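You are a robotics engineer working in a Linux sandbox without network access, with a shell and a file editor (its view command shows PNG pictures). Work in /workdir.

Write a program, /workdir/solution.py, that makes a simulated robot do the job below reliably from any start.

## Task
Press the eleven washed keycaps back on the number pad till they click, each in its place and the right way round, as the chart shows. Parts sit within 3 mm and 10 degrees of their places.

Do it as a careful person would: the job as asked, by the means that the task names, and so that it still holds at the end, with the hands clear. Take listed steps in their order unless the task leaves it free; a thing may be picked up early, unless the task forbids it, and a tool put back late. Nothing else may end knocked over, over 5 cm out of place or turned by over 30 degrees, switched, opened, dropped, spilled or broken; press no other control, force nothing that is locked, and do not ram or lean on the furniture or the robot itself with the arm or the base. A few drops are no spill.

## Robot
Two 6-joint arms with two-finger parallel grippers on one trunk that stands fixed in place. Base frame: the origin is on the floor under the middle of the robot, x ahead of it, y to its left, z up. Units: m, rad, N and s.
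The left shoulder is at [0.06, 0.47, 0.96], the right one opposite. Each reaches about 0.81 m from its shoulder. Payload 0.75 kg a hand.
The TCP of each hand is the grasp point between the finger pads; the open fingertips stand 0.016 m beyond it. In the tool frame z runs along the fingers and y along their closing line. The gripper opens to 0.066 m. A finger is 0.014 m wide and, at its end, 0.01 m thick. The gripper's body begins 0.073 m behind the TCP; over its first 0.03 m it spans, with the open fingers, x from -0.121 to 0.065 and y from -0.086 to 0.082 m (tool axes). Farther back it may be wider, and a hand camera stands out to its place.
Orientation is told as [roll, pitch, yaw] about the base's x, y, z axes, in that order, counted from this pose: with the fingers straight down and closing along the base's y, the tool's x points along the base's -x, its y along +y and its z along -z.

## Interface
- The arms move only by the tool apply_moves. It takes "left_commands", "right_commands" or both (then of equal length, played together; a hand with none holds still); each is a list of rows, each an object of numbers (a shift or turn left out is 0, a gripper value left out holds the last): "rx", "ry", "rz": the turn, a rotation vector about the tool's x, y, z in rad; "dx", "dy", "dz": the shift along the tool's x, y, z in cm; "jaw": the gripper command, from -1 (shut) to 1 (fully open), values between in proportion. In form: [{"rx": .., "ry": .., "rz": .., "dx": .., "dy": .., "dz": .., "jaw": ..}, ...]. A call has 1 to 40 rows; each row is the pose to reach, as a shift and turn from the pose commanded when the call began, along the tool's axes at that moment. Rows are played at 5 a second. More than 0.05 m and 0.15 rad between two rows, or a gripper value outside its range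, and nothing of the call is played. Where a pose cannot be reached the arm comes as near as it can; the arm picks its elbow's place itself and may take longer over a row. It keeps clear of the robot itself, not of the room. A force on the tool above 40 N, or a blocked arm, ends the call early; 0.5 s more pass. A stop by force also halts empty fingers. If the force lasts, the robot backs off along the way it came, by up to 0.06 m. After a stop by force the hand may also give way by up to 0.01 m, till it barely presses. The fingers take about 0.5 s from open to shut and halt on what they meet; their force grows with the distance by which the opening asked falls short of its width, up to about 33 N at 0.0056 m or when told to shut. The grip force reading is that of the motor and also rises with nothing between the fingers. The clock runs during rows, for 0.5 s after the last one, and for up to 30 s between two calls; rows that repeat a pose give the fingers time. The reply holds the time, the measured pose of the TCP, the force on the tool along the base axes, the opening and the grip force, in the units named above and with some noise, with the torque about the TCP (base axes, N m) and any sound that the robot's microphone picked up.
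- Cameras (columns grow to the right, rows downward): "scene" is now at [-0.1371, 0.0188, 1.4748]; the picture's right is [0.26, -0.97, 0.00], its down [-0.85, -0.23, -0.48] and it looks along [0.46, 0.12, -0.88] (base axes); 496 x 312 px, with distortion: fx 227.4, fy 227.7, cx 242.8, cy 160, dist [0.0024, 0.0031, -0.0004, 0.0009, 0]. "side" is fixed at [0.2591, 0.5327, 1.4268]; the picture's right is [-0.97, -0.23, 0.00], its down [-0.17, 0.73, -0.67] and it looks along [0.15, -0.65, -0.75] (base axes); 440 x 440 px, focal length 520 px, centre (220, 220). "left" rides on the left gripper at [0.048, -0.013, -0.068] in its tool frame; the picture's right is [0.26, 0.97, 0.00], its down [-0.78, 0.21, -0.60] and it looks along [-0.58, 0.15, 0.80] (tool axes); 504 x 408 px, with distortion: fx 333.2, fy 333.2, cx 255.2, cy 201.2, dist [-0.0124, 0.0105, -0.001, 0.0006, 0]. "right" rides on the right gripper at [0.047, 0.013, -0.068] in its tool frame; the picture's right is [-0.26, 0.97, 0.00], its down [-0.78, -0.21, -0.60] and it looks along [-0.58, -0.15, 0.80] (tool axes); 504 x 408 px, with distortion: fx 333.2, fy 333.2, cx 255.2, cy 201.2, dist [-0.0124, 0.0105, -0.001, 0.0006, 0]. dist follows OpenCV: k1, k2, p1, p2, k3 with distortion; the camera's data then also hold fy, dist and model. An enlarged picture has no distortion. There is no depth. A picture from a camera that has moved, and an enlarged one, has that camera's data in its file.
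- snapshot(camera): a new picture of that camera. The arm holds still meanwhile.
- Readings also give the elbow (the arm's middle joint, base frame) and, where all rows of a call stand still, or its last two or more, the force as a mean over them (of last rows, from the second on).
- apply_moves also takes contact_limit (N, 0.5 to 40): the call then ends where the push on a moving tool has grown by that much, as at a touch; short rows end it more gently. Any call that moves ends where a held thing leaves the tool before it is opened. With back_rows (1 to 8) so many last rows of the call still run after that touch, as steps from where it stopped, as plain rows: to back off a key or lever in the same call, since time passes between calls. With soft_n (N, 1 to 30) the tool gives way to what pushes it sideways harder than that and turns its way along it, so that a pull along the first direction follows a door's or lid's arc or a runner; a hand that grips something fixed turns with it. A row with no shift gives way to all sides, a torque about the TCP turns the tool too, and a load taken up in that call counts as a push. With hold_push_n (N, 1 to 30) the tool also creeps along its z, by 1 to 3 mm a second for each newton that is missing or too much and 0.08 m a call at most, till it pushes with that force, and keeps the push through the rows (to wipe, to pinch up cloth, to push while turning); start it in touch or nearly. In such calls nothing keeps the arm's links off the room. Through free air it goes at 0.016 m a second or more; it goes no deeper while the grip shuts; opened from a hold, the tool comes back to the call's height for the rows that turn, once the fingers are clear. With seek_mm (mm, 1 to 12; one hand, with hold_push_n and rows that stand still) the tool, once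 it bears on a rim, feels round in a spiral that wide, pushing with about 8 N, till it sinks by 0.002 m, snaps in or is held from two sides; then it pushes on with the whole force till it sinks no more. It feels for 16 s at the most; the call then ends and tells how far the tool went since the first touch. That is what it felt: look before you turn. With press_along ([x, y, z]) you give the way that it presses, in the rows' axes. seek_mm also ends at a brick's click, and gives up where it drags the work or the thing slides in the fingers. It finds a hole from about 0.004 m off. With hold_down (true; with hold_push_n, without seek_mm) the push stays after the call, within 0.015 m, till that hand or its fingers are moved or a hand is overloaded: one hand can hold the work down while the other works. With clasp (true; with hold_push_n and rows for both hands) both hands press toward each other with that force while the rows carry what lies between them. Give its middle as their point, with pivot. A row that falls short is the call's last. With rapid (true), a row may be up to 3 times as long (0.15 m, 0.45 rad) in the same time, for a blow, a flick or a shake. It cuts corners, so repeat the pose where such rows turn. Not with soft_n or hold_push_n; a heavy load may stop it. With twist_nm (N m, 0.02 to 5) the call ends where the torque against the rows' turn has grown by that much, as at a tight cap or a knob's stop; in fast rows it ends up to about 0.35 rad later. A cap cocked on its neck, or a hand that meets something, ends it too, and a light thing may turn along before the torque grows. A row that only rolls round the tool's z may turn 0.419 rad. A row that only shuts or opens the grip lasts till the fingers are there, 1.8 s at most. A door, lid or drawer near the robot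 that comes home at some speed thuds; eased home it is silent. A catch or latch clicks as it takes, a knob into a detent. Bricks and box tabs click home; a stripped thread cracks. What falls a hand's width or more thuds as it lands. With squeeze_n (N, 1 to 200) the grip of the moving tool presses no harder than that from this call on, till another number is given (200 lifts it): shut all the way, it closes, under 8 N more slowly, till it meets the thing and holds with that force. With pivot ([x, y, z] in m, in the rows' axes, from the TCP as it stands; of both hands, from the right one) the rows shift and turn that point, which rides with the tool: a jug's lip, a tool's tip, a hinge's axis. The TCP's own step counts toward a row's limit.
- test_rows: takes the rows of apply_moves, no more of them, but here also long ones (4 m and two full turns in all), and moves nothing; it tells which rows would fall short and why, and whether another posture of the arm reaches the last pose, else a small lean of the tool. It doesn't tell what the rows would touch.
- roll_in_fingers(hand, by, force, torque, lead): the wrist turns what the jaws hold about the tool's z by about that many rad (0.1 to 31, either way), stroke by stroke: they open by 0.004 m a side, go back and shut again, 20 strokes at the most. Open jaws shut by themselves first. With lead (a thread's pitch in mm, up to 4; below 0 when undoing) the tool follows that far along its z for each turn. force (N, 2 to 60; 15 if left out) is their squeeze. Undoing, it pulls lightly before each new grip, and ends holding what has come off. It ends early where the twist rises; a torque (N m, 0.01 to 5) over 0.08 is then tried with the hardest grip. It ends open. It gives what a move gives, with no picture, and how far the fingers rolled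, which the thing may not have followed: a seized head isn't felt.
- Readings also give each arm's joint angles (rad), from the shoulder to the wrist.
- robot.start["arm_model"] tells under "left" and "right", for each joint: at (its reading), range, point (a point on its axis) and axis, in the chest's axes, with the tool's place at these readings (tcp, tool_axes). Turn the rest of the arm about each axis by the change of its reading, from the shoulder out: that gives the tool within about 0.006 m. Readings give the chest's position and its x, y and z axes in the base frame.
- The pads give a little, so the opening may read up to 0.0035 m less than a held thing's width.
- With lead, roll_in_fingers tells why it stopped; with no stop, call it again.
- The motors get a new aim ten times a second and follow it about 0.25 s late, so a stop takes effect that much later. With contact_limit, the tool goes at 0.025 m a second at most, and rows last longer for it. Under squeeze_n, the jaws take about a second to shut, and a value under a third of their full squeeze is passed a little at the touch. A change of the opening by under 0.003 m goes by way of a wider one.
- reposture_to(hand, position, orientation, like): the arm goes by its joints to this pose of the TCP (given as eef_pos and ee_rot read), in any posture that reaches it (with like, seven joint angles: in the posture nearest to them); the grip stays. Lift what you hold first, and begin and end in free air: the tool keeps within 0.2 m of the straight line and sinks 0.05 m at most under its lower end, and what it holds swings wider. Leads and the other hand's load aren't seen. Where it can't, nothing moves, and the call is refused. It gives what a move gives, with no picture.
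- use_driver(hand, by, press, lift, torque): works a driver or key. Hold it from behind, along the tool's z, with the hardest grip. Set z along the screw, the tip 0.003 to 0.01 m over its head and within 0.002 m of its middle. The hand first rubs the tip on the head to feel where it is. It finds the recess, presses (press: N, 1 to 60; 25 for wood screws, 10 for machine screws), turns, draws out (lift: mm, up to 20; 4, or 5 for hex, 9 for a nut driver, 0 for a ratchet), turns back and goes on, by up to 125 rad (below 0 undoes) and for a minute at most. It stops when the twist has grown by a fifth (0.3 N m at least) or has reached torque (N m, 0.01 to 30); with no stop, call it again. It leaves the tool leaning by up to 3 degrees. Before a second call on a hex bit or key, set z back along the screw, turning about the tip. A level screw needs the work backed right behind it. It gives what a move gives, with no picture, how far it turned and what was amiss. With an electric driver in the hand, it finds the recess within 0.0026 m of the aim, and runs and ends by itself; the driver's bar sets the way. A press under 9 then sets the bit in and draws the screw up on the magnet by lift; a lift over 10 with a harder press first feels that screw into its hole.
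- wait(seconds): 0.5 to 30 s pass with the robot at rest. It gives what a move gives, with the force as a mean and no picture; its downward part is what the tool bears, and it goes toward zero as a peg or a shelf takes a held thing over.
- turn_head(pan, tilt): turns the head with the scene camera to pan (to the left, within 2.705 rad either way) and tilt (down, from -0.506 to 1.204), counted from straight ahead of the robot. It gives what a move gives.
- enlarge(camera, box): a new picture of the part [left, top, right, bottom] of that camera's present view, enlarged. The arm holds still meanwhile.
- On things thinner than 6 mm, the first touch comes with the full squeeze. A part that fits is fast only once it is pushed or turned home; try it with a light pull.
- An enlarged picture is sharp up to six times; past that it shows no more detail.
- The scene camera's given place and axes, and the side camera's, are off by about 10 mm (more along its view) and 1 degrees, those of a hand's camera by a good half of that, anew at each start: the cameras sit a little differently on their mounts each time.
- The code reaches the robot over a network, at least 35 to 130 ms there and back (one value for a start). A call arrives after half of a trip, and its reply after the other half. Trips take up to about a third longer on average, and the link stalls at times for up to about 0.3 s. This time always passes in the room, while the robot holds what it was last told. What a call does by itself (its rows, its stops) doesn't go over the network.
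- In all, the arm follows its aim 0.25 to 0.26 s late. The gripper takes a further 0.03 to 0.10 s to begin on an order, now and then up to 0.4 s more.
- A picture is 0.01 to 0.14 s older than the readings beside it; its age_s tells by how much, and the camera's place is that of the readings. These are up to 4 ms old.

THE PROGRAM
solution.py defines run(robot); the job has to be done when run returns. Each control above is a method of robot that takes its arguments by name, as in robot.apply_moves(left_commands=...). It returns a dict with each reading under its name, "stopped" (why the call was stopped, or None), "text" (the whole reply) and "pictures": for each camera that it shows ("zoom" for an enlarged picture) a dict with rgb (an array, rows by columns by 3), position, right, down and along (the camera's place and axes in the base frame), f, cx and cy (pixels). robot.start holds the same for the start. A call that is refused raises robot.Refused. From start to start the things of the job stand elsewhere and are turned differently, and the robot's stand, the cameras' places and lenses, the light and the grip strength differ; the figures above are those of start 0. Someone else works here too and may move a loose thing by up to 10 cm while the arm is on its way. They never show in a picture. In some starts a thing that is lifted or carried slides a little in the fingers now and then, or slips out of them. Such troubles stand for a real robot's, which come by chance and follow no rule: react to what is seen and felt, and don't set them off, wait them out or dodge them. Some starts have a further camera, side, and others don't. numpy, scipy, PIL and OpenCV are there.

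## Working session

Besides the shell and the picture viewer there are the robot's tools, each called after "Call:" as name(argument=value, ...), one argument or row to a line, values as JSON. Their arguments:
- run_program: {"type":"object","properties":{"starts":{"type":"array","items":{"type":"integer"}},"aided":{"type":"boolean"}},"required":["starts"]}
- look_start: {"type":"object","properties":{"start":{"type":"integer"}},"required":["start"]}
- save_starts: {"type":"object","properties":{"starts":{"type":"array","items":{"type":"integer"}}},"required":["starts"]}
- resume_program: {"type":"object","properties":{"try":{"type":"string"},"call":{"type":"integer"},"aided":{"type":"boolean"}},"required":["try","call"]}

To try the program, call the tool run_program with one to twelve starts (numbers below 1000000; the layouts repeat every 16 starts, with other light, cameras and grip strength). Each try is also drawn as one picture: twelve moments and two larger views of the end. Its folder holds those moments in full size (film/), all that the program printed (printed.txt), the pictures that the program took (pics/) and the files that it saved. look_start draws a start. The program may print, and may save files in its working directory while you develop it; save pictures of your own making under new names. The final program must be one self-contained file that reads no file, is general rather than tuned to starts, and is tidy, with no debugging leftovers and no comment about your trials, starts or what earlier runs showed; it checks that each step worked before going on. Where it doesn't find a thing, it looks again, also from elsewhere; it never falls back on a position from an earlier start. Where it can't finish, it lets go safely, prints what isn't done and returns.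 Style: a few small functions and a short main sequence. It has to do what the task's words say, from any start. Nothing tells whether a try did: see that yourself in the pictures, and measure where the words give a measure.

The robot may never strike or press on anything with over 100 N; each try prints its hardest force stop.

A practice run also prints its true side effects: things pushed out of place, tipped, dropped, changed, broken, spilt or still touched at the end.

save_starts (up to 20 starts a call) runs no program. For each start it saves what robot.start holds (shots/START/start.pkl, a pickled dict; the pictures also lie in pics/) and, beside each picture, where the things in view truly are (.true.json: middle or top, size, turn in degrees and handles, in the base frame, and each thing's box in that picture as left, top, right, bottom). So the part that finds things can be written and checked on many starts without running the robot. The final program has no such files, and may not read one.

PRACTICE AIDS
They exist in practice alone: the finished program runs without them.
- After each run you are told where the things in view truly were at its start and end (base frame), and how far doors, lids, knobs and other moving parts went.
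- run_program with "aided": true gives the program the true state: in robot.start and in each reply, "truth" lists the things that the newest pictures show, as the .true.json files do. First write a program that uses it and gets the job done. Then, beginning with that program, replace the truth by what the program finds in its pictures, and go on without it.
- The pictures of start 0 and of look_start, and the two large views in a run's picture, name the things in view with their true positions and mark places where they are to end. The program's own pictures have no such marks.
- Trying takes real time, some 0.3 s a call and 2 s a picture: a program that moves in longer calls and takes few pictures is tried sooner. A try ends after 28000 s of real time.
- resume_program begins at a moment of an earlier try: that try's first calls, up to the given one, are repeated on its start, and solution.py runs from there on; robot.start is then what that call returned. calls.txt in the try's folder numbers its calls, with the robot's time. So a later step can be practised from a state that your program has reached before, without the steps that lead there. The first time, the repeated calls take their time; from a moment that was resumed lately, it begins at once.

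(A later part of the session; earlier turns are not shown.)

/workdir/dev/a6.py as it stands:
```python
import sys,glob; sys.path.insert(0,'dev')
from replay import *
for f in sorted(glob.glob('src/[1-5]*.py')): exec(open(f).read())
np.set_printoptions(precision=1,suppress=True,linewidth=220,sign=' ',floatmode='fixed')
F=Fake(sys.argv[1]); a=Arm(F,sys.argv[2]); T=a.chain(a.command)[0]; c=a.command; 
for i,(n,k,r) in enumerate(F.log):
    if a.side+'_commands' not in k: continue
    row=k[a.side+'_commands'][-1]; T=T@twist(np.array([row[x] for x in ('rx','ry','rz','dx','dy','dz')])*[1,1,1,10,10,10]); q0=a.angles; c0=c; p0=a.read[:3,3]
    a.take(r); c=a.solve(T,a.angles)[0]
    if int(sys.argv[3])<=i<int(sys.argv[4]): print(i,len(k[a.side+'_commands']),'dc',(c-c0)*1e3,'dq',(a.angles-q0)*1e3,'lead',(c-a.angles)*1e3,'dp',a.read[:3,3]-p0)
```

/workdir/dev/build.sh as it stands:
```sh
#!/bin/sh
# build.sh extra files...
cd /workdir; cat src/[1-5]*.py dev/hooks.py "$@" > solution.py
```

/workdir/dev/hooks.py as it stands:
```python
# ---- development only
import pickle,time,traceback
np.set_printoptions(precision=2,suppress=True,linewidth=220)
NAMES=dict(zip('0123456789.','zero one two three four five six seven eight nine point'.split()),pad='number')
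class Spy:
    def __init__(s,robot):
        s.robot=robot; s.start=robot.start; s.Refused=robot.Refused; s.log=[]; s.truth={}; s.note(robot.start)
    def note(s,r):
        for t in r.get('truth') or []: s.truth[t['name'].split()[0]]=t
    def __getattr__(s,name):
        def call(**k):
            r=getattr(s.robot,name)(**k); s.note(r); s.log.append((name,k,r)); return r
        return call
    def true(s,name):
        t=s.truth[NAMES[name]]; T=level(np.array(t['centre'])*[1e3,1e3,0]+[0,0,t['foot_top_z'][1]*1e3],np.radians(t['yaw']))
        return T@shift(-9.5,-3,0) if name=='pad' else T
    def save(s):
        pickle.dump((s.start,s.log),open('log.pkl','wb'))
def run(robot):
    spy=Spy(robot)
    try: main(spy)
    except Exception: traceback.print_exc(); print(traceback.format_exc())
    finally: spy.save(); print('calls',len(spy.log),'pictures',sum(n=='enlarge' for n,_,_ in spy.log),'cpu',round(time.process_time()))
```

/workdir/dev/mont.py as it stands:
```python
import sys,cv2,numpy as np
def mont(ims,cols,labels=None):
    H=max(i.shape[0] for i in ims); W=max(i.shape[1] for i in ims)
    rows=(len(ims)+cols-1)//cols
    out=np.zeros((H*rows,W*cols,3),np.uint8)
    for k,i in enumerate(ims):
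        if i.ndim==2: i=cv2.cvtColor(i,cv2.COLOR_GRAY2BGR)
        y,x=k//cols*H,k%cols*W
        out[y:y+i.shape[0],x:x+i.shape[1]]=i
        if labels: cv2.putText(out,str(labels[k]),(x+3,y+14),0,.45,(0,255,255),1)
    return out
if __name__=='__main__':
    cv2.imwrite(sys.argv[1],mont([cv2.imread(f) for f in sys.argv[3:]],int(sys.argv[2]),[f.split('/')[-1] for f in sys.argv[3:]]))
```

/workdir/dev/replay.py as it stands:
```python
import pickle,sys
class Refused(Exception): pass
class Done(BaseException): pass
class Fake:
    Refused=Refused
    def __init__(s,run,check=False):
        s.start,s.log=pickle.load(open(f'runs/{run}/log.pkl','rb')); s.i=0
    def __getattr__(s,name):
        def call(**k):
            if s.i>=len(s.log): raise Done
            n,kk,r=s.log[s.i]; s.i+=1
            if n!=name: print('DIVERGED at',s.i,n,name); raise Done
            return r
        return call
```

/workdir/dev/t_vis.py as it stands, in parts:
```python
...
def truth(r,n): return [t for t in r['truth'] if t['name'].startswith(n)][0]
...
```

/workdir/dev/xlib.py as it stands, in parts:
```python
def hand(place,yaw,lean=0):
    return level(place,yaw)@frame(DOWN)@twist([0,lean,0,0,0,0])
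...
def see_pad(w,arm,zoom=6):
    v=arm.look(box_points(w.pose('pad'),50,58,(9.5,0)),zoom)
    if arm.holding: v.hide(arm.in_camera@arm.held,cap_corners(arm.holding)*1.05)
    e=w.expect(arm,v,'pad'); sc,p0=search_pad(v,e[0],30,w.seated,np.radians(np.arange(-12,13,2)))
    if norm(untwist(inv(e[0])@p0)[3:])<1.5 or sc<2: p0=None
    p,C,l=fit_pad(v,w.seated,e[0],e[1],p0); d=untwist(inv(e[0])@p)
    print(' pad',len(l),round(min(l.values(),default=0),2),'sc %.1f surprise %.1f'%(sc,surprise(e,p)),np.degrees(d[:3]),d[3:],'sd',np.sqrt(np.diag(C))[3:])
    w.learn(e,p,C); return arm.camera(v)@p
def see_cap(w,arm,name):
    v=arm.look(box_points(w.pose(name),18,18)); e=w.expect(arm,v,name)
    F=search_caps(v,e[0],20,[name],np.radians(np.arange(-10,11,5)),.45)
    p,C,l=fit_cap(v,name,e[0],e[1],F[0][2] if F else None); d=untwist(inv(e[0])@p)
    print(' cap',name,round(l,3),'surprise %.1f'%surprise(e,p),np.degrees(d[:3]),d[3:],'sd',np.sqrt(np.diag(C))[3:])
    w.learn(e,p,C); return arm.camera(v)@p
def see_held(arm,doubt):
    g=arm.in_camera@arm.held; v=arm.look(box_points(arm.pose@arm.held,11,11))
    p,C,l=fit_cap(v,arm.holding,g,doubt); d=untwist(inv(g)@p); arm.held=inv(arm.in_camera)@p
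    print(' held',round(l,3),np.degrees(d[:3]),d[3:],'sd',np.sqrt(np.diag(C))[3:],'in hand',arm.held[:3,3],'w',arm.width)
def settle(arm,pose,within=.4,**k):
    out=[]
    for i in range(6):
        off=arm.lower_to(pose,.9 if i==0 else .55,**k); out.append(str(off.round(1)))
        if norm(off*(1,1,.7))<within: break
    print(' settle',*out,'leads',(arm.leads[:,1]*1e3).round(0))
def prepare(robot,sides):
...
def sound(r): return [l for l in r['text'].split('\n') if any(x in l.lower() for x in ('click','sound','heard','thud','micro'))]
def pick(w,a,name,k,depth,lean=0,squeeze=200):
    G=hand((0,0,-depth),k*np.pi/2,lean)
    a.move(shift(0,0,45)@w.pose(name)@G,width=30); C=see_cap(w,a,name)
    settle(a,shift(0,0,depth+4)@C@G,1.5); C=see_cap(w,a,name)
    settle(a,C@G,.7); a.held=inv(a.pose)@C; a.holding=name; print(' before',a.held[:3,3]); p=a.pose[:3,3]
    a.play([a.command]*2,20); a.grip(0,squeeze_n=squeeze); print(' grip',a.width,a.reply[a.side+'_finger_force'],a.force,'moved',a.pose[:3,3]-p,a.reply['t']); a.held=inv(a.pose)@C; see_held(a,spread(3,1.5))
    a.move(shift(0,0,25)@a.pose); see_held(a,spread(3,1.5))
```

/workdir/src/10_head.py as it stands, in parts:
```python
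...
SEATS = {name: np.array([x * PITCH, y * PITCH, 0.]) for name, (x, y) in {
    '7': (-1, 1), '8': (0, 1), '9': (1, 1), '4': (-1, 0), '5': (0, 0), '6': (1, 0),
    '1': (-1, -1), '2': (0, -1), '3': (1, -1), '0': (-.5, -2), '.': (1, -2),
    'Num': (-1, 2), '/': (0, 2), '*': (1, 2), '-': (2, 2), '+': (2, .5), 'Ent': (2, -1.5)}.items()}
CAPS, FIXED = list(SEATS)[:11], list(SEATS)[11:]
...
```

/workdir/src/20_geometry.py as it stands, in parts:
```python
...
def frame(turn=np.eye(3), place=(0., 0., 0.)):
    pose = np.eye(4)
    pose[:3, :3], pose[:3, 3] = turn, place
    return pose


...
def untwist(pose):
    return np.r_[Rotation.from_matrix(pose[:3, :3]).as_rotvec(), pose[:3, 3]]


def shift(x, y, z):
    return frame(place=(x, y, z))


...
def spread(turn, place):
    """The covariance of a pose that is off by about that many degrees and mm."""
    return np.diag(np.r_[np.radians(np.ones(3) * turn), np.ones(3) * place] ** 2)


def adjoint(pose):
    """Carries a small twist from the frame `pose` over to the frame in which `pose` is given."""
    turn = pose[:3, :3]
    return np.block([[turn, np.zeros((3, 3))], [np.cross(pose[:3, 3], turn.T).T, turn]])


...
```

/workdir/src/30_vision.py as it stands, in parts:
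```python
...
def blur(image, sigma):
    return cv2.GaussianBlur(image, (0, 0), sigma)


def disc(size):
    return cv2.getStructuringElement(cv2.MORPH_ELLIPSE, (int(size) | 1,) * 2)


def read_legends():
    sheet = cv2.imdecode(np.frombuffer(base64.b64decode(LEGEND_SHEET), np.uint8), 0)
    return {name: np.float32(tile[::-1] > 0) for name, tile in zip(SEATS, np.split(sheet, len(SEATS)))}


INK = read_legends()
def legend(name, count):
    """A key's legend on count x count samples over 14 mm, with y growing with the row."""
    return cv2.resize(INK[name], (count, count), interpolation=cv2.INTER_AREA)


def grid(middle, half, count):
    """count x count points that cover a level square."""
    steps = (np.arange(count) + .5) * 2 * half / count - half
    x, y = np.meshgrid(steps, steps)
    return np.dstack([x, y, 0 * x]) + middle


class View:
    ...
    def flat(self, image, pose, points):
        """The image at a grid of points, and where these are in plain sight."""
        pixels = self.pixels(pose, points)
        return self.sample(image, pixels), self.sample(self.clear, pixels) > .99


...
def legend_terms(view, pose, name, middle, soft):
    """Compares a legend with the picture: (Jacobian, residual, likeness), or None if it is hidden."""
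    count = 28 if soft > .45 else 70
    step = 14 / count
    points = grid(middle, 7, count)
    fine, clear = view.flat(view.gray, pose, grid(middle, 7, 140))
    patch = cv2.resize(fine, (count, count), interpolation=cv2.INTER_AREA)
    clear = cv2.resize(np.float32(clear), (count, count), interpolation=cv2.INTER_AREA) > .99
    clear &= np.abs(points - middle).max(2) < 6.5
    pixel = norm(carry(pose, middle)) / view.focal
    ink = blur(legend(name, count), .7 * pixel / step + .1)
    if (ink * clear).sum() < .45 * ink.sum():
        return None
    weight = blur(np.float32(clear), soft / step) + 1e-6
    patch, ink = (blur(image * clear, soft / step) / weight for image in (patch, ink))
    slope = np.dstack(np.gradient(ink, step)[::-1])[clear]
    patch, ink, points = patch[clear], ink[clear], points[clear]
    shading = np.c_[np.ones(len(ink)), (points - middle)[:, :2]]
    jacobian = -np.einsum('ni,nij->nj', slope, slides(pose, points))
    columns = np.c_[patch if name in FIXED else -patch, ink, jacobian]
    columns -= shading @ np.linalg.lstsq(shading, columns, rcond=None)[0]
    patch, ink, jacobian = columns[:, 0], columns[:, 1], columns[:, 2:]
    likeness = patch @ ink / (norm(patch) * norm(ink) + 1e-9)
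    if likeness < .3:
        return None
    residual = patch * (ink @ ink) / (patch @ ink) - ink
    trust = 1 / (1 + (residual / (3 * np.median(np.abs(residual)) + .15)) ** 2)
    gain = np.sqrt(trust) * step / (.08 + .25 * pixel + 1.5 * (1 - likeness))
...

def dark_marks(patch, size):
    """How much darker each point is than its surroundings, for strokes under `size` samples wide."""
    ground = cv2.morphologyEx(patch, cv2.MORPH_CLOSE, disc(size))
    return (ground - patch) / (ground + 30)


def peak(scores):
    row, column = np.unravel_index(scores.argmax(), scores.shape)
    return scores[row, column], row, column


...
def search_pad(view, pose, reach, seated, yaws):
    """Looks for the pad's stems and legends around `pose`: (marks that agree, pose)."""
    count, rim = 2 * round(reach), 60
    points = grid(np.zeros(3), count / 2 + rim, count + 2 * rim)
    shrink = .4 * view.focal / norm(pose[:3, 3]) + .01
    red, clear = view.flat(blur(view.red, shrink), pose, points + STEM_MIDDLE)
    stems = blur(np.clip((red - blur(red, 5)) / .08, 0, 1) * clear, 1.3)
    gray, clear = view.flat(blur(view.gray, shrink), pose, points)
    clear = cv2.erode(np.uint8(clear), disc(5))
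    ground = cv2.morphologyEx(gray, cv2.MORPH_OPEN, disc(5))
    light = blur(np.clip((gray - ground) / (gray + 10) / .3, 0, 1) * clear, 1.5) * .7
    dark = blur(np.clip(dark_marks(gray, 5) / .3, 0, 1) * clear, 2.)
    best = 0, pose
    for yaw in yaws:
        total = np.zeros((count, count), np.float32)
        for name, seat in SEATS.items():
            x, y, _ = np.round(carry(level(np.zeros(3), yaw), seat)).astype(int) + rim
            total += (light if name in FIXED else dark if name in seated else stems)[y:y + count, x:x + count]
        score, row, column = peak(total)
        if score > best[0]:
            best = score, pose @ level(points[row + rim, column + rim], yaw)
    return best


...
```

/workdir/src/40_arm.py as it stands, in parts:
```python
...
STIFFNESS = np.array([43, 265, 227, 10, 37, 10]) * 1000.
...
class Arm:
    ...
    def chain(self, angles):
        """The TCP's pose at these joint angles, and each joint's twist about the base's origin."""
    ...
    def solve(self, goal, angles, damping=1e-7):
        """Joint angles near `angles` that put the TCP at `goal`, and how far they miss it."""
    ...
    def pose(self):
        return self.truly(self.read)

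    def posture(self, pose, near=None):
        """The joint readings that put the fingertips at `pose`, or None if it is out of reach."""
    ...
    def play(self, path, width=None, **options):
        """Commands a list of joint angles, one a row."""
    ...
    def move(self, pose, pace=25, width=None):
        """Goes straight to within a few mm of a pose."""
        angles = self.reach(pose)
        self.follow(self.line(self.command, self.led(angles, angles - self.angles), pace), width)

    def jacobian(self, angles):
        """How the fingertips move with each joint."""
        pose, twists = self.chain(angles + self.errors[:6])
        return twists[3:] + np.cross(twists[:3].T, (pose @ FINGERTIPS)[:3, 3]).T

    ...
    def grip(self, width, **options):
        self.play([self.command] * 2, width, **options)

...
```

```bash
cd /workdir; python3 - <<'E'
s=open('src/30_vision.py').read()
a=s.index("    count = 28 if soft"); b=s.index("    pixel = norm(carry")
s=s[:a]+'''    count = 35 if soft > .45 else 70
    step = 14 / count
    points = grid(middle, 7, count)
    patch, clear = view.flat(view.gray, pose, grid(middle, 7, 140))
    patch, clear = shrunk(patch, 70), shrunk(np.float32(clear), count) > .99
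    patch = shrunk(light_marks(patch, 15) if name in FIXED else dark_marks(patch, 19), count)
    clear &= np.abs(points - middle).max(2) < 6.5
'''+s[b:]
s=s.replace("np.c_[patch if name in FIXED else -patch, ink, jacobian]","np.c_[patch, ink, jacobian]")
s=s.replace('''    return cv2.resize(INK[name], (count, count), interpolation=cv2.INTER_AREA)
''','''    return shrunk(INK[name], count)
''').replace('''def read_legends''','''def shrunk(image, count):
    return cv2.resize(image, (count, count), interpolation=cv2.INTER_AREA)


def dark_marks(patch, size):
    """How much darker each point is than its surroundings, for strokes under `size` samples wide."""
    ground = cv2.morphologyEx(patch, cv2.MORPH_CLOSE, disc(size))
    return (ground - patch) / (ground + 8)


def light_marks(patch, size):
    ground = cv2.morphologyEx(patch, cv2.MORPH_OPEN, disc(size))
    return (patch - ground) / (ground + 8)


def read_legends''')
a=s.rindex("def dark_marks"); b=s.index("def peak")
s=s[:a]+s[b:]
s=s.replace('''    ground = cv2.morphologyEx(gray, cv2.MORPH_OPEN, disc(5))
    light = blur(np.clip((gray - ground) / (gray + 10) / .3, 0, 1) * clear, 1.5) * .7''','''    light = blur(np.clip(light_marks(gray, 5) / .5, 0, 1) * clear, 1.5) * .7''')
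open('src/30_vision.py','w').write(s)
E
cat > dev/x5.py <<'E'
def plan(w,arms,name):
    best=None
    for a in arms:
        for k in range(4):
            for lean in (0,-.17,.17,-.35,.35,-.5):
                G=hand((0,0,-4),k*np.pi/2,lean); Q=[a.posture(T@G) for T in (w.pose(name),w.pose('pad')@shift(*SEATS[name]))]
                if any(q is None for q in Q): continue
                c=abs(lean)*10+sum(max(0,.75-q[2])*20+max(0,abs(q[5])-2.6)*5 for q in Q)+(name=='0' and k%2==0)*5
                if best is None or c<best[0]: best=(c,a,k,lean)
    return best[1:]
def park(a): a.move(shift(0,0,60)@a.pose); a.move(hand((280,400 if a.side=='left' else -400,900),0))
def place(w,a,name,off,release=False):
    seat=shift(*SEATS[name]); up=a.pose.copy(); up[2,3]=w.bench+60; a.move(up)
    a.move(w.pose('pad')@seat@shift(0,0,30)@inv(a.held)); P=see_pad(w,a)
    settle(a,P@seat@shift(0,0,12)@inv(a.held),1.5); P=see_pad(w,a); see_held(a,spread(1,.5))
    S=P@seat; settle(a,S@shift(*off,6.5)@inv(a.held),.6)
    J=a.jacobian(a.angles); dn=np.linalg.solve(adjoint(inv(frame(place=a.pose[:3,3])))@a.chain(a.angles+a.errors[:6])[1],[0,0,0,0,0,-1.]); push=J.T@[0,0,-1.]/STIFFNESS
    z=None
    for i in range(20):
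        e=untwist(inv(S)@a.pose@a.held); blocked=z is not None and z-e[5]<.5; z=e[5]
        a.play([a.command+(push*1.5 if blocked and i>1 else dn*1.2)]*3); e=untwist(inv(S)@a.pose@a.held); print('  dn',np.degrees(e[:3]).round(1),e[3:].round(1),a.reply[a.side+'_mean force'],a.width,sound(a.reply))
        if sound(a.reply) or a.force[2]>22: break
    see_held(a,spread(3,2))
    a.grip(a.width+3.2); a.holding=None; a.move(shift(0,0,30)@a.pose); a.grip(44); w.seated.add(name); see_pad(w,a); t=robot_.truth[NAMES[name]]; print(t['centre'],t['yaw'],t['tilt'],t['foot_top_z'])
def main(robot):
    global robot_; robot_=robot
    arms,w=prepare(robot,['right']); a=arms[1]
    for name,off in (('4',(0,0)),('2',(1,0)),('6',(0,1.5)),('7',(-2.2,0)),('1',(0,-3))):
        print('== ',name,off); a,k,lean=plan(w,[a],name); print(k,lean)
        up=a.pose.copy(); up[2,3]=w.bench+70; a.move(up)
        pick(w,a,name,k,3.5,lean,8); place(w,a,name,off)
    park(a)
E
sed -i 's/e=w.expect(arm,v,name)$/e=w.expect(arm,v,name)/; s/    a.move(shift(0,0,45)@w.pose(name)@G,width=30); C=see_cap(w,a,name)/    a.move(shift(0,0,45)@w.pose(name)@G,width=30); a.look()\n    if norm(a.robot.true(name)[:2,3]-w.pose(name)[:2,3])>15: print("MOVED"); w.put(name,a.robot.true(name)); a.move(shift(0,0,45)@w.pose(name)@G)\n    C=see_cap(w,a,name)/' dev/xlib.py
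dev/build.sh dev/xlib.py dev/x5.py
```

```text
(no output)
```

Call:
run_program(
  starts=[9],
  aided=true,
)

```text
start 9: the program ran to its end; ended at 49 s after 28 calls; force stops 0; side effects: none; picture: runs/014_start9/film.png
truly, at the start (base frame, m): number pad middle [0.368, 0.03, 0.754], turned -90.0 degrees; nine keycap middle [0.306, 0.118, 0.746], turned -149.0 degrees; eight keycap middle [0.49, 0.197, 0.746], turned -55.0 degrees; seven keycap middle [0.264, 0.011, 0.746], turned 56.0 degrees; six keycap middle [0.319, -0.103, 0.746], turned -154.0 degrees; five keycap middle [0.248, 0.079, 0.746], turned 17.0 degrees; four keycap middle [0.321, -0.062, 0.746], turned -103.0 degrees; three keycap middle [0.363, 0.175, 0.746], turned 174.0 degrees; two keycap middle [0.266, -0.055, 0.746], turned 112.0 degrees; one keycap middle [0.464, 0.02, 0.746], turned -24.0 degrees; point keycap middle [0.502, 0.145, 0.746], turned -73.0 degrees; zero keycap middle [0.524, -0.103, 0.746], turned -149.0 degrees; small gold heatsink middle [0.418, 0.29, 0.747], turned -82.0 degrees; new memory stick middle [0.28, 0.38, 0.763], turned -90.0 degrees; new memory stick middle [0.32, 0.38, 0.763], turned -90.0 degrees; new clock cell middle [0.383, 0.364, 0.758], turned -90.0 degrees
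truly, at the end (base frame, m): number pad middle [0.368, 0.03, 0.754], turned -90.0 degrees; nine keycap middle [0.306, 0.118, 0.746], turned -149.0 degrees; eight keycap middle [0.49, 0.197, 0.746], turned -55.0 degrees; seven keycap middle [0.264, 0.011, 0.746], turned 56.0 degrees; six keycap middle [0.319, -0.103, 0.746], turned -154.0 degrees; five keycap middle [0.248, 0.079, 0.746], turned 17.0 degrees; four keycap middle [0.318, -0.06, 0.746], turned -104.0 degrees; three keycap middle [0.363, 0.175, 0.746], turned 174.0 degrees; two keycap middle [0.266, -0.055, 0.746], turned 112.0 degrees; one keycap middle [0.464, 0.02, 0.746], turned -24.0 degrees; point keycap middle [0.502, 0.145, 0.746], turned -73.0 degrees; zero keycap middle [0.524, -0.103, 0.746], turned -149.0 degrees; new memory stick middle [0.28, 0.38, 0.763], turned -90.0 degrees; new memory stick middle [0.32, 0.38, 0.763], turned -90.0 degrees; red graphics card middle [0.44, 0.423, 0.786], turned -90.0 degrees; new clock cell middle [0.383, 0.364, 0.758], turned -90.0 degrees
.07 0.16 0.3 ]
 pad 17 0.93 sc 11.6 surprise 1.8 [-0.91 -0.61 -0.04] [-0.9   1.03 -0.33] sd [0.1  0.04 0.17]
 pad 16 0.87 sc 11.7 surprise 0.8 [ 0.26 -0.06 -0.  ] [-1.02  0.72  0.14] sd [0.08 0.09 0.23]
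errors [-0.53  0.1   0.11  2.84  0.23 -1.93  0.54  0.21 -0.05] [-0.49  0.02 -0.01] 740.3442433895433
==  4 (0, 0)
2 -0.17
 cap 4 0.997 surprise 0.5 [-0.01  0.12 -1.78] [-1.95 -7.42  0.78] sd [0.42 0.04 0.81]
 settle [-0.2  1.6  3.3] [ 0.3 -0.2 -0.7] leads [  7. -13.  -2.   2.   0.  11.]
 cap 4 0.996 surprise 0.6 [-0.15  0.04  0.  ] [ 0.13  0.22 -0.19] sd [0.35 0.09 0.5 ]
 settle [ 0.3 -0.9  0.3] [ 0.  -0.4  0.1] leads [  5. -14.  -3.   5.   6.   5.]
 before [-0.27 -0.14 -3.61]
 grip 13.899999999999999 7.8 [-0.5 -1.4  2. ] moved [-1.73 -1.35 -1.58] 47.5
 held 0.0 [-0. -0.  0.] [0. 0. 0.] sd [1.5 1.5 1.5] in hand [-2.24 -1.44 -4.88] w 13.899999999999999
Traceback (most recent call last):
  File "solution.py", line 699, in run
    try: main(spy)
         ~~~~^^^^^
  File "solution.py", line 787, in main
    pick(w,a,name,k,3.5,lean,8); place(w,a,name,off)
    ~~~~^^^^^^^^^^^^^^^^^^^^^^^
  File "solution.py", line 756, in pick
    a.move(shift(0,0,25)@a.pose); see_held(a,spread(3,1.5))
    ~~~~~~^^^^^^^^^^^^^^^^^^^^^^
  File "solution.py", line 564, in move
    self.follow(self.line(self.command, self.led(angles, angles - self.angles), pace), width)
    ~~~~~~~~~~~^^^^^^^^^^^^^^^^^^^^^^^^^^^^^^^^^^^^^^^^^^^^^^^^^^^^^^^^^^^^^^^^^^^^^^^^^^^^^^
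  File "solution.py", line 559, in follow
    raise Setback(self.reply['stopped'])
<run_path>.Setback: stopped in row 3 (right hand): the held thing left the tool; the commanded pose is now the measured one
Traceback (most recent call last):
  File "solution.py", line 699, in run
    try: main(spy)
         ~~~~^^^^^
  File "solution.py", line 787, in main
    pick(w,a,name,k,3.5,lean,8); place(w,a,name,off)
    ~~~~^^^^^^^^^^^^^^^^^^^^^^^
  File "solution.py", line 756, in pick
    a.move(shift(0,0,25)@a.pose); see_held(a,spread(3,1.5))
    ~~~~~~^^^^^^^^^^^^^^^^^^^^^^
  File "solution.py", line 564, in move
    self.follow(self.line(self.command, self.led(angles, angles - self.angles), pace), width)
    ~~~~~~~~~~~^^^^^^^^^^^^^^^^^^^^^^^^^^^^^^^^^^^^^^^^^^^^^^^^^^^^^^^^^^^^^^^^^^^^^^^^^^^^^^
  File "solution.py", line 559, in follow
    raise Setback(self.reply['stopped'])
<run_path>.Setback: stopped in row 3 (right hand): the held thing left the tool; the commanded pose is now the measured one

calls 28 pictures 9 cpu 6
```

```bash
cd /workdir; python3 dev/mont.py out/m.png 3 $(ls runs/014_start9/pics/*zoom.png | tail -3); python3 dev/a6.py 014_start9 right 18 30; python3 - <<'E'
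import pickle
st,L=pickle.load(open('runs/014_start9/log.pkl','rb'))
for n,k,r in L[-4:]:
    if n=='apply_moves': print(k); print('\n'.join(l for l in r['text'].split('\n') if not l.startswith(('left','chest','head')))); print('--')
E
```

```text
19 7 dc [ 29.6  99.2  19.9   0.2 -96.3  56.8] dq [  16.9   71.8   27.9    3.5 -103.1   39.6] lead [  7.1 -13.5  -4.3  -1.1  -0.3   8.6] dp [ -8.1   2.1 -38.9]
20 7 dc [ 1.5 -5.9 -0.7  1.7  1.9  1.4] dq [ 0.9 -6.4 -4.6  6.4  9.5 -2.6] lead [  7.7 -13.0  -0.4  -5.8  -7.9  12.5] dp [-0.5  1.7  4.0]
22 6 dc [ -1.5  16.8   2.7   4.3 -20.8  -5.5] dq [  0.7  18.2   2.9   1.1 -25.4  -2.8] lead [  5.5 -14.4  -0.5  -2.7  -3.3   9.8] dp [ 0.0  0.5 -8.7]
23 6 dc [-1.7 -1.3  1.4  1.0  1.1 -0.8] dq [-0.1 -2.7  5.1 -2.8 -6.2  8.0] lead [  3.8 -13.0  -4.3   1.1   3.9   1.0] dp [ 0.2 -0.5  0.2]
24 2 dc [-0.0 -0.0  0.0  0.0 -0.0 -0.0] dq [-0.2 -0.2  2.6  0.2 -2.4 -0.5] lead [  4.1 -12.8  -6.9   0.8   6.4   1.5] dp [-0.2 -0.5 -0.5]
25 2 dc [-0.0 -0.0  0.0  0.0 -0.0 -0.0] dq [ 1.0  2.2 -0.6  1.6  6.3  0.5] lead [  3.1 -15.0  -6.3  -0.8   0.1   1.0] dp [-1.4 -0.8 -1.1]
27 3 dc [  2.8 -81.9  -9.6  -9.8  63.9  17.0] dq [  1.9 -41.7  -0.1 -17.4  41.5  14.5] lead [  4.0 -55.2 -15.7   6.7  22.6   3.6] dp [ 0.6 -0.9 18.7]
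{'right_commands': [{'rx': 7.117150107309207e-18, 'ry': 6.827796597127864e-18, 'rz': -2.303432757795814e-17, 'dx': -5.684341886080802e-15, 'dy': 5.684341886080802e-15, 'dz': 0.0, 'jaw': -0.3939393939393939}, {'rx': 7.117150107309207e-18, 'ry': 6.827796597127864e-18, 'rz': -2.303432757795814e-17, 'dx': -5.684341886080802e-15, 'dy': 5.684341886080802e-15, 'dz': 0.0, 'jaw': -0.3939393939393939}]}
t: 45.7
right_eef_pos: [0.3163, -0.0592, 0.7656]
right_ee_rot: [-0.023, -0.176, 1.322]
right_ft_force: [0.4, 1.0, 1.5]
right_mean force: [1.28, 1.04, 1.96]
right_torque: [-0.07, 0.03, 0.05]
right_width: 0.0199
right_finger_force: 0.0
right_joint angles: [0.998, 0.644, 0.0, 1.665, 0.054, 0.66, -0.36]
right_elbow: [0.1824, -0.2764, 1.1628]
right joints allow a turn about the tool's z of: [3.316, -2.618]
--
{'right_commands': [{'rx': 7.117150107309207e-18, 'ry': 6.827796597127864e-18, 'rz': -2.303432757795814e-17, 'dx': -5.684341886080802e-15, 'dy': 5.684341886080802e-15, 'dz': 0.0, 'jaw': -1.0}, {'rx': 7.117150107309207e-18, 'ry': 6.827796597127864e-18, 'rz': -2.303432757795814e-17, 'dx': -5.684341886080802e-15, 'dy': 5.684341886080802e-15, 'dz': 0.0, 'jaw': -1.0}], 'squeeze_n': 8}
t: 47.5
right_eef_pos: [0.3149, -0.06, 0.7645]
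right_ee_rot: [-0.019, -0.169, 1.321]
right_ft_force: [-0.5, -1.4, 2.0]
right_mean force: [-0.03, -0.97, 2.31]
right_torque: [-0.01, -0.05, -0.05]
right_width: 0.0139
right_finger_force: 7.8
right_joint angles: [1.0, 0.646, 0.0, 1.665, 0.054, 0.667, -0.36]
right_elbow: [0.1824, -0.2764, 1.1628]
right joints allow a turn about the tool's z of: [3.316, -2.618]
--
{'right_commands': [{'rx': 0.005623611039229459, 'ry': -0.012443353600237439, 'rz': 0.0017677378271448705, 'dx': -0.6075386310042035, 'dy': -0.09575552100995993, 'dz': -1.9288073926981384}, {'rx': 0.011447052898806568, 'ry': -0.02483932647907933, 'rz': 0.003729098599128347, 'dx': -1.2151262258996696, 'dy': -0.19152883373761256, 'dz': -3.857618289075754}, {'rx': 0.011447052898806568, 'ry': -0.02483932647907933, 'rz': 0.003729098599128347, 'dx': -1.2151262258996696, 'dy': -0.19152883373761256, 'dz': -3.857618289075754}]}
t: 48.9
right_eef_pos: [0.3155, -0.0609, 0.7832]
right_ee_rot: [-0.028, -0.166, 1.323]
right_ft_force: [-0.8, -1.5, 1.6]
right_torque: [-0.06, 0.05, 0.03]
right_width: 0.0
right_finger_force: 0.0
right_joint angles: [1.002, 0.606, 0.0, 1.665, 0.038, 0.707, -0.347]
right_elbow: [0.1759, -0.2821, 1.1723]
right joints allow a turn about the tool's z of: [3.316, -2.618]
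stopped in row 3 (right hand): the held thing left the tool; the commanded pose is now the measured one
--
```

View /workdir/out/m.png

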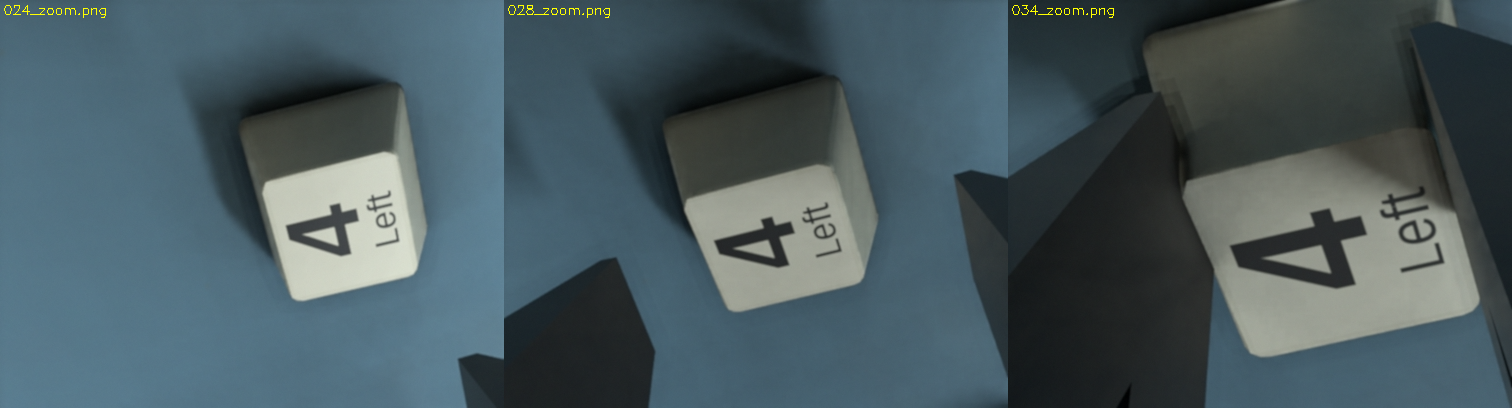

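```bash
cd /workdir; python3 - <<'E'
s=open('dev/x5.py').read()
s=s.replace("for lean in (0,-.17,.17,-.35,.35,-.5):","for lean in (0,):").replace("a,k,lean=plan(w,[a],name)","b,k,lean=plan(w,arms,name)\n        if b is not a: park(a); a=b\n        pass").replace("prepare(robot,['right'])","prepare(robot,['left','right'])")
s=s.replace("(('4',(0,0)),('2',(1,0)),('6',(0,1.5)),('7',(-2.2,0)),('1',(0,-3)))","(('2',(0,0)),('6',(1,0)),('4',(0,1.5)),('7',(-2.2,0)),('9',(0,-3)))").replace("3.5,lean,8","4,lean,10")
s=s.replace("up=a.pose.copy(); up[2,3]=w.bench+70; a.move(up)\n        pick(w,a,name,k,4,lean,10); place(w,a,name,off)","up=a.pose.copy(); up[2,3]=max(up[2,3],w.bench+70); a.move(up)\n        try: pick(w,a,name,k,4,lean,10); place(w,a,name,off)\n        except Setback as e: print(e); a.holding=None")
open('dev/x5.py','w').write(s)
E
dev/build.sh dev/xlib.py dev/x5.py
```

```text
(no output)
```

Call:
run_program(
  starts=[7],
  aided=true,
)

```text
start 7: the program ran to its end; ended at 199 s after 140 calls; force stops 0; side effects: key six on the floor; picture: runs/015_start7/film.png
truly, at the start (base frame, m): number pad middle [0.374, -0.084, 0.754], turned -94.0 degrees; nine keycap middle [0.4, 0.077, 0.746], turned -97.0 degrees; eight keycap middle [0.325, 0.068, 0.746], turned -68.0 degrees; seven keycap middle [0.481, -0.091, 0.746], turned -126.0 degrees; six keycap middle [0.315, -0.248, 0.746], turned 119.0 degrees; five keycap middle [0.259, -0.013, 0.746], turned -2.0 degrees; four keycap middle [0.261, -0.062, 0.746], turned -121.0 degrees; three keycap middle [0.301, 0.158, 0.746], turned 177.0 degrees; two keycap middle [0.26, -0.17, 0.746], turned -74.0 degrees; one keycap middle [0.468, -0.02, 0.746], turned -58.0 degrees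; point keycap middle [0.45, 0.088, 0.746], turned 165.0 degrees; zero keycap middle [0.47, -0.162, 0.746], turned -106.0 degrees; small gold heatsink middle [0.418, 0.19, 0.747], turned -82.0 degrees; new memory stick middle [0.32, 0.28, 0.763], turned -90.0 degrees; new clock cell middle [0.383, 0.264, 0.758], turned -90.0 degrees; new memory stick middle [0.28, 0.28, 0.763], turned -90.0 degrees
truly, at the end (base frame, m): number pad middle [0.374, -0.087, 0.754], turned -93.0 degrees; nine keycap middle [0.4, 0.077, 0.746], turned -97.0 degrees; eight keycap middle [0.325, 0.068, 0.746], turned -68.0 degrees; seven keycap middle [0.39, -0.06, 0.763], turned -94.0 degrees; six keycap middle [0.241, -0.718, 0.008], turned -141.0 degrees; five keycap middle [0.259, -0.013, 0.746], turned -2.0 degrees; four keycap middle [0.371, -0.059, 0.763], turned -93.0 degrees; three keycap middle [0.301, 0.158, 0.746], turned 177.0 degrees; two keycap middle [0.245, -0.234, 0.746], turned -75.0 degrees; one keycap middle [0.468, -0.02, 0.746], turned -58.0 degrees; point keycap middle [0.45, 0.088, 0.746], turned 165.0 degrees; zero keycap middle [0.47, -0.162, 0.746], turned -106.0 degrees; new memory stick middle [0.28, 0.28, 0.763], turned -90.0 degrees; new memory stick middle [0.32, 0.28, 0.763], turned -90.0 degrees; red graphics card middle [0.44, 0.323, 0.786], turned -90.0 degrees; new clock cell middle [0.383, 0.264, 0.758], turned -90.0 degrees
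.01] [ 0.1  -0.01  0.45] sd [0.05 0.2  0.34]
 settle [-1.2 -0.4 -1.6] [0.7 0.3 0.6] [ 1.1 -0.5 -0.4] [-0.3  0.6  0.1] leads [  7. -36.  -3.   2. -29.  12.]
 before [ 0.57  0.34 -4.14]
 grip 15.2 8.5 [-0.5 -1.1  2.5] moved [-1.18 -0.76 -2.31] 168.3
 held 0.994 [-0.17  0.81 -0.17] [1.5  0.03 0.4 ] sd [0.1  0.38 0.59] in hand [-0.01  0.12 -6.84] w 15.2
 held 0.995 [-0.07  0.15  0.02] [-0.01 -0.02  0.03] sd [0.1  0.38 0.58] in hand [ 0.    0.13 -6.87] w 15.2
 pad 10 0.93 sc 8.7 surprise 2.8 [-0.17 -0.12 -0.11] [ 1.9   0.01 -0.69] sd [0.05 0.06 0.19]
 settle [ 1.6 -1.  -2.8] [-1.1 -0.5 -0.8] leads [  8. -33.   0.  -9. -35.  21.]
 pad 10 0.91 sc 7.0 surprise 1.1 [-0.03  0.09 -0.06] [0.39 0.18 0.06] sd [0.04 0.06 0.16]
 held 0.99 [-0.12 -0.13 -0.06] [ 0.   -0.    0.01] sd [0.06 0.22 0.34] in hand [ 0.    0.13 -6.87] w 15.2
 settle [0.8 0.4 0.9] [-1.3 -1.1  0. ] [ 0.2 -0.7 -0.4] [-0.7  0.9  0.9] [0.5 0.2 0.1] leads [  9. -34.  -1. -10. -32.  19.]
  dn [-0.1  0.  -0.2] [-1.5 -0.8  5.4] [-0.38, -0.62, 1.79] 15.2 []
  dn [-0.1  0.  -0.2] [-1.5 -0.6  4.2] [0.13, -0.63, 1.89] 15.2 []
  dn [-0.1  0.  -0.2] [-1.5 -1.   2.9] [0.11, -0.47, 2.0] 15.2 []
  dn [-0.2  0.  -0.2] [-1.5 -0.9  2. ] [0.15, -0.82, 1.86] 15.2 []
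  dn [-0.2  0.  -0.2] [-1.5 -0.9  1.9] [-0.06, -1.26, 4.17] 15.2 []
  dn [-0.   0.  -0.2] [-1.6 -0.6  1.7] [1.0, 0.66, 8.04] 15.2 []
  dn [ 0.1  0.  -0.1] [-1.3 -0.6  0.7] [1.43, 0.2, 7.64] 15.2 ['heard: snap']
 held 0.991 [-0.06 -0.03  0.03] [ 0.   -0.02  0.04] sd [0.11 0.42 0.64] in hand [ 0.03  0.12 -6.91] w 15.2
 pad 12 0.93 sc 8.3 surprise 4.0 [-0.06 -0.17  0.4 ] [ 1.27 -0.18 -0.16] sd [0.03 0.05 0.12]
[0.39, -0.06, 0.763] -94.0 0 [0.757, 0.769]
==  9 (0, -3)
Traceback (most recent call last):
  File "solution.py", line 699, in run
    try: main(spy)
         ~~~~^^^^^
  File "solution.py", line 785, in main
    print('== ',name,off); b,k,lean=plan(w,arms,name)
                                    ~~~~^^^^^^^^^^^^^
  File "solution.py", line 766, in plan
    return best[1:]
           ~~~~^^^^
TypeError: 'NoneType' object is not subscriptable
Traceback (most recent call last):
  File "solution.py", line 699, in run
    try: main(spy)
         ~~~~^^^^^
  File "solution.py", line 785, in main
    print('== ',name,off); b,k,lean=plan(w,arms,name)
                                    ~~~~^^^^^^^^^^^^^
  File "solution.py", line 766, in plan
    return best[1:]
           ~~~~^^^^
TypeError: 'NoneType' object is not subscriptable

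calls 140 pictures 38 cpu 14
```

```bash
cd /workdir; sed -n '/== /,$p' runs/015_start7/printed.txt | head -84 | cut -c1-170
```

```text
==  2 (0, 0)
0 0
MOVED
 cap 2 0.998 surprise 0.3 [0.04 0.04 1.71] [-1.63  3.05  0.34] sd [0.23 0.07 0.61]
 settle [-0.4 -1.4  1.5] [-0.6  0.8 -0.4] leads [  4. -13.   1.   8.   4.   3.]
 cap 2 0.998 surprise 0.3 [ 0.03  0.03 -0.02] [ 0.01  0.13 -0.15] sd [0.2  0.05 0.36]
 settle [-1. -0. -2.] [ 0.6  0.2 -2.3] [ 1.1  0.9 -2.9] [-0.7 -0.5 -2.1] [-0.5 -0.5 -1.7] [ 0.3  0.6 -2.4] leads [ 12.   5.  19. -10. -54.  23.]
 before [ 0.45  0.4  -1.57]
 grip 13.799999999999999 8.8 [2.9 0.3 8.9] moved [-0.03  0.35 -0.09] 74.4
 held 0.994 [0.13 0.31 0.05] [ 0.66 -0.35  0.57] sd [0.25 0.06 0.41] in hand [-0.54 -0.02 -2.21] w 13.799999999999999
stopped in row 3 (right hand): the held thing left the tool; the commanded pose is now the measured one
==  6 (1, 0)
0 0
 cap 6 0.999 surprise 0.3 [-0.03 -0.02  1.36] [ 2.09 -3.95  0.17] sd [0.28 0.09 0.64]
 settle [5.7 4.  9.6] [-0.1  0.8 -0.2] leads [  6. -18.  14.   5. -51.   7.]
 cap 6 0.998 surprise 0.9 [-0.07 -0.17  0.14] [-0.41  0.14 -0.1 ] sd [0.23 0.05 0.4 ]
 settle [-0.8  0.4  0.6] [ 0.8 -0.4 -0.8] [ 0.3 -0.4 -0.5] leads [  6. -17.  14.   4. -51.   7.]
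 before [ 0.51 -0.07 -3.46]
 grip 14.200000000000001 8.7 [ 1.1 -0.7  6.7] moved [-0.62  0.74 -0.5 ] 97.9
 held 0.996 [ 0.41 -0.35 -0.  ] [1.19 0.25 0.27] sd [0.29 0.07 0.48] in hand [ 0.28  0.01 -4.23] w 14.200000000000001
 held 0.994 [-0.05  0.02  0.01] [-0.02  0.02  0.01] sd [0.29 0.07 0.49] in hand [ 0.3   0.03 -4.24] w 14.200000000000001
stopped in row 4 (right hand): the held thing left the tool; the commanded pose is now the measured one
==  4 (0, 1.5)
1 0
 cap 4 0.998 surprise 0.2 [-0.04  0.04  1.06] [-0.45 -1.57  0.5 ] sd [0.06 0.34 0.82]
 settle [5.9 3.1 5. ] [ 0.1  0.9 -0.1] leads [  9. -18.  -4. -24. -40.  33.]
 cap 4 0.998 surprise 0.5 [ 0.09 -0.11  0.01] [-0.09 -0.18 -0.2 ] sd [0.06 0.27 0.49]
 settle [ 1.2 -0.2 -0.8] [0.6 1.  2.7] [-1.2 -0.8 -0.3] [-0.1  0.1  0. ] leads [  7. -17. -10. -25. -32.  31.]
 before [ 0.13  0.09 -4.02]
 grip 14.8 8.2 [0.5 0.6 1.7] moved [-0.8  -1.66 -1.85] 124.4
 held 0.993 [-0.47 -0.93  0.03] [1.66 0.17 0.38] sd [0.09 0.44 0.68] in hand [ 0.09  0.23 -6.25] w 14.8
 held 0.992 [-0.1   0.01 -0.02] [-0.   -0.01  0.01] sd [0.09 0.44 0.69] in hand [ 0.1   0.23 -6.26] w 14.8
 pad 11 0.93 sc 8.2 surprise 0.5 [-0.05 -0.07  0.03] [ 0.93  0.14 -0.47] sd [0.1  0.09 0.15]
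 settle [-2.5  1.2  5.8] [ 0.1  0.5 -1.5] leads [  7. -29.  -3. -11. -33.  20.]
 pad 10 0.93 sc 7.2 surprise 0.7 [ 0.02  0.06 -0.01] [-0.08  0.13 -0.25] sd [0.09 0.09 0.13]
 held 0.891 [-0.19 -0.43  0.07] [-0.85 -0.65 -0.67] sd [0.07 0.26 0.4 ] in hand [ 0.75  1.07 -5.58] w 14.7
 settle [ 0.2 -0.1  0.4] leads [  6. -29.  -5.  -8. -30.  19.]
  dn [ 0.2 -0.   0.1] [-0.1  1.2  5.8] [0.63, 0.18, 2.3] 14.7 []
  dn [0.2 0.  0.4] [-0.5  0.2  4.9] [0.48, 0.72, 1.96] 14.7 []
  dn [0.2 0.  0.4] [-0.7 -0.1  3.7] [0.44, 0.43, 3.01] 14.6 []
  dn [0.2 0.  0.4] [-0.7 -0.   3.6] [-0.46, -0.78, 3.83] 14.6 []
  dn [0.2 0.  0.3] [-0.5  0.2  3. ] [-0.46, -0.43, 4.91] 14.6 []
  dn [0.3 0.  0.2] [-0.7  0.4  2.9] [-0.35, -1.33, 6.79] 14.6 []
  dn [0.3 0.  0.2] [-0.6  0.4  2.5] [-1.1, -1.45, 8.16] 14.6 []
  dn [0.3 0.1 0.2] [-0.6  0.3  1.1] [0.58, 0.62, 8.28] 14.5 []
  dn [0.3 0.1 0.2] [-0.4  0.3  0.7] [0.24, -0.35, 9.7] 14.6 ['heard: snap']
 held 0.988 [-1.01 -0.63  0.02] [ 0.69  0.64 -0.19] sd [0.09 0.52 0.77] in hand [ 0.11  0.37 -5.4 ] w 14.6
 pad 14 0.93 sc 10.0 surprise 5.8 [-0.1  -0.01 -0.23] [ 2.12  0.47 -0.11] sd [0.04 0.06 0.12]
[0.372, -0.058, 0.763] -93.0 0 [0.757, 0.769]
==  7 (-2.2, 0)
1 0
 cap 7 0.998 surprise 1.2 [0.05 0.07 1.3 ] [-6.14 -5.55  0.71] sd [0.03 0.15 0.46]
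 settle [-0.9  3.4  5.2] [-0.7 -0.8  0.6] leads [  7. -40.   0.   1. -31.  16.]
 cap 7 0.998 surprise 0.9 [0.03 0.05 0.01] [ 0.1  -0.01  0.45] sd [0.05 0.2  0.34]
 settle [-1.2 -0.4 -1.6] [0.7 0.3 0.6] [ 1.1 -0.5 -0.4] [-0.3  0.6  0.1] leads [  7. -36.  -3.   2. -29.  12.]
 before [ 0.57  0.34 -4.14]
 grip 15.2 8.5 [-0.5 -1.1  2.5] moved [-1.18 -0.76 -2.31] 168.3
 held 0.994 [-0.17  0.81 -0.17] [1.5  0.03 0.4 ] sd [0.1  0.38 0.59] in hand [-0.01  0.12 -6.84] w 15.2
 held 0.995 [-0.07  0.15  0.02] [-0.01 -0.02  0.03] sd [0.1  0.38 0.58] in hand [ 0.    0.13 -6.87] w 15.2
 pad 10 0.93 sc 8.7 surprise 2.8 [-0.17 -0.12 -0.11] [ 1.9   0.01 -0.69] sd [0.05 0.06 0.19]
 settle [ 1.6 -1.  -2.8] [-1.1 -0.5 -0.8] leads [  8. -33.   0.  -9. -35.  21.]
 pad 10 0.91 sc 7.0 surprise 1.1 [-0.03  0.09 -0.06] [0.39 0.18 0.06] sd [0.04 0.06 0.16]
 held 0.99 [-0.12 -0.13 -0.06] [ 0.   -0.    0.01] sd [0.06 0.22 0.34] in hand [ 0.    0.13 -6.87] w 15.2
 settle [0.8 0.4 0.9] [-1.3 -1.1  0. ] [ 0.2 -0.7 -0.4] [-0.7  0.9  0.9] [0.5 0.2 0.1] leads [  9. -34.  -1. -10. -32.  19.]
  dn [-0.1  0.  -0.2] [-1.5 -0.8  5.4] [-0.38, -0.62, 1.79] 15.2 []
  dn [-0.1  0.  -0.2] [-1.5 -0.6  4.2] [0.13, -0.63, 1.89] 15.2 []
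  dn [-0.1  0.  -0.2] [-1.5 -1.   2.9] [0.11, -0.47, 2.0] 15.2 []
  dn [-0.2  0.  -0.2] [-1.5 -0.9  2. ] [0.15, -0.82, 1.86] 15.2 []
  dn [-0.2  0.  -0.2] [-1.5 -0.9  1.9] [-0.06, -1.26, 4.17] 15.2 []
  dn [-0.   0.  -0.2] [-1.6 -0.6  1.7] [1.0, 0.66, 8.04] 15.2 []
  dn [ 0.1  0.  -0.1] [-1.3 -0.6  0.7] [1.43, 0.2, 7.64] 15.2 ['heard: snap']
 held 0.991 [-0.06 -0.03  0.03] [ 0.   -0.02  0.04] sd [0.11 0.42 0.64] in hand [ 0.03  0.12 -6.91] w 15.2
 pad 12 0.93 sc 8.3 surprise 4.0 [-0.06 -0.17  0.4 ] [ 1.27 -0.18 -0.16] sd [0.03 0.05 0.12]
[0.39, -0.06, 0.763] -94.0 0 [0.757, 0.769]
==  9 (0, -3)
Traceback (most recent call last):
  File "solution.py", line 699, in run
    try: main(spy)
         ~~~~^^^^^
  File "solution.py", line 785, in main
    print('== ',name,off); b,k,lean=plan(w,arms,name)
                                    ~~~~^^^^^^^^^^^^^
  File "solution.py", line 766, in plan
    return best[1:]
```

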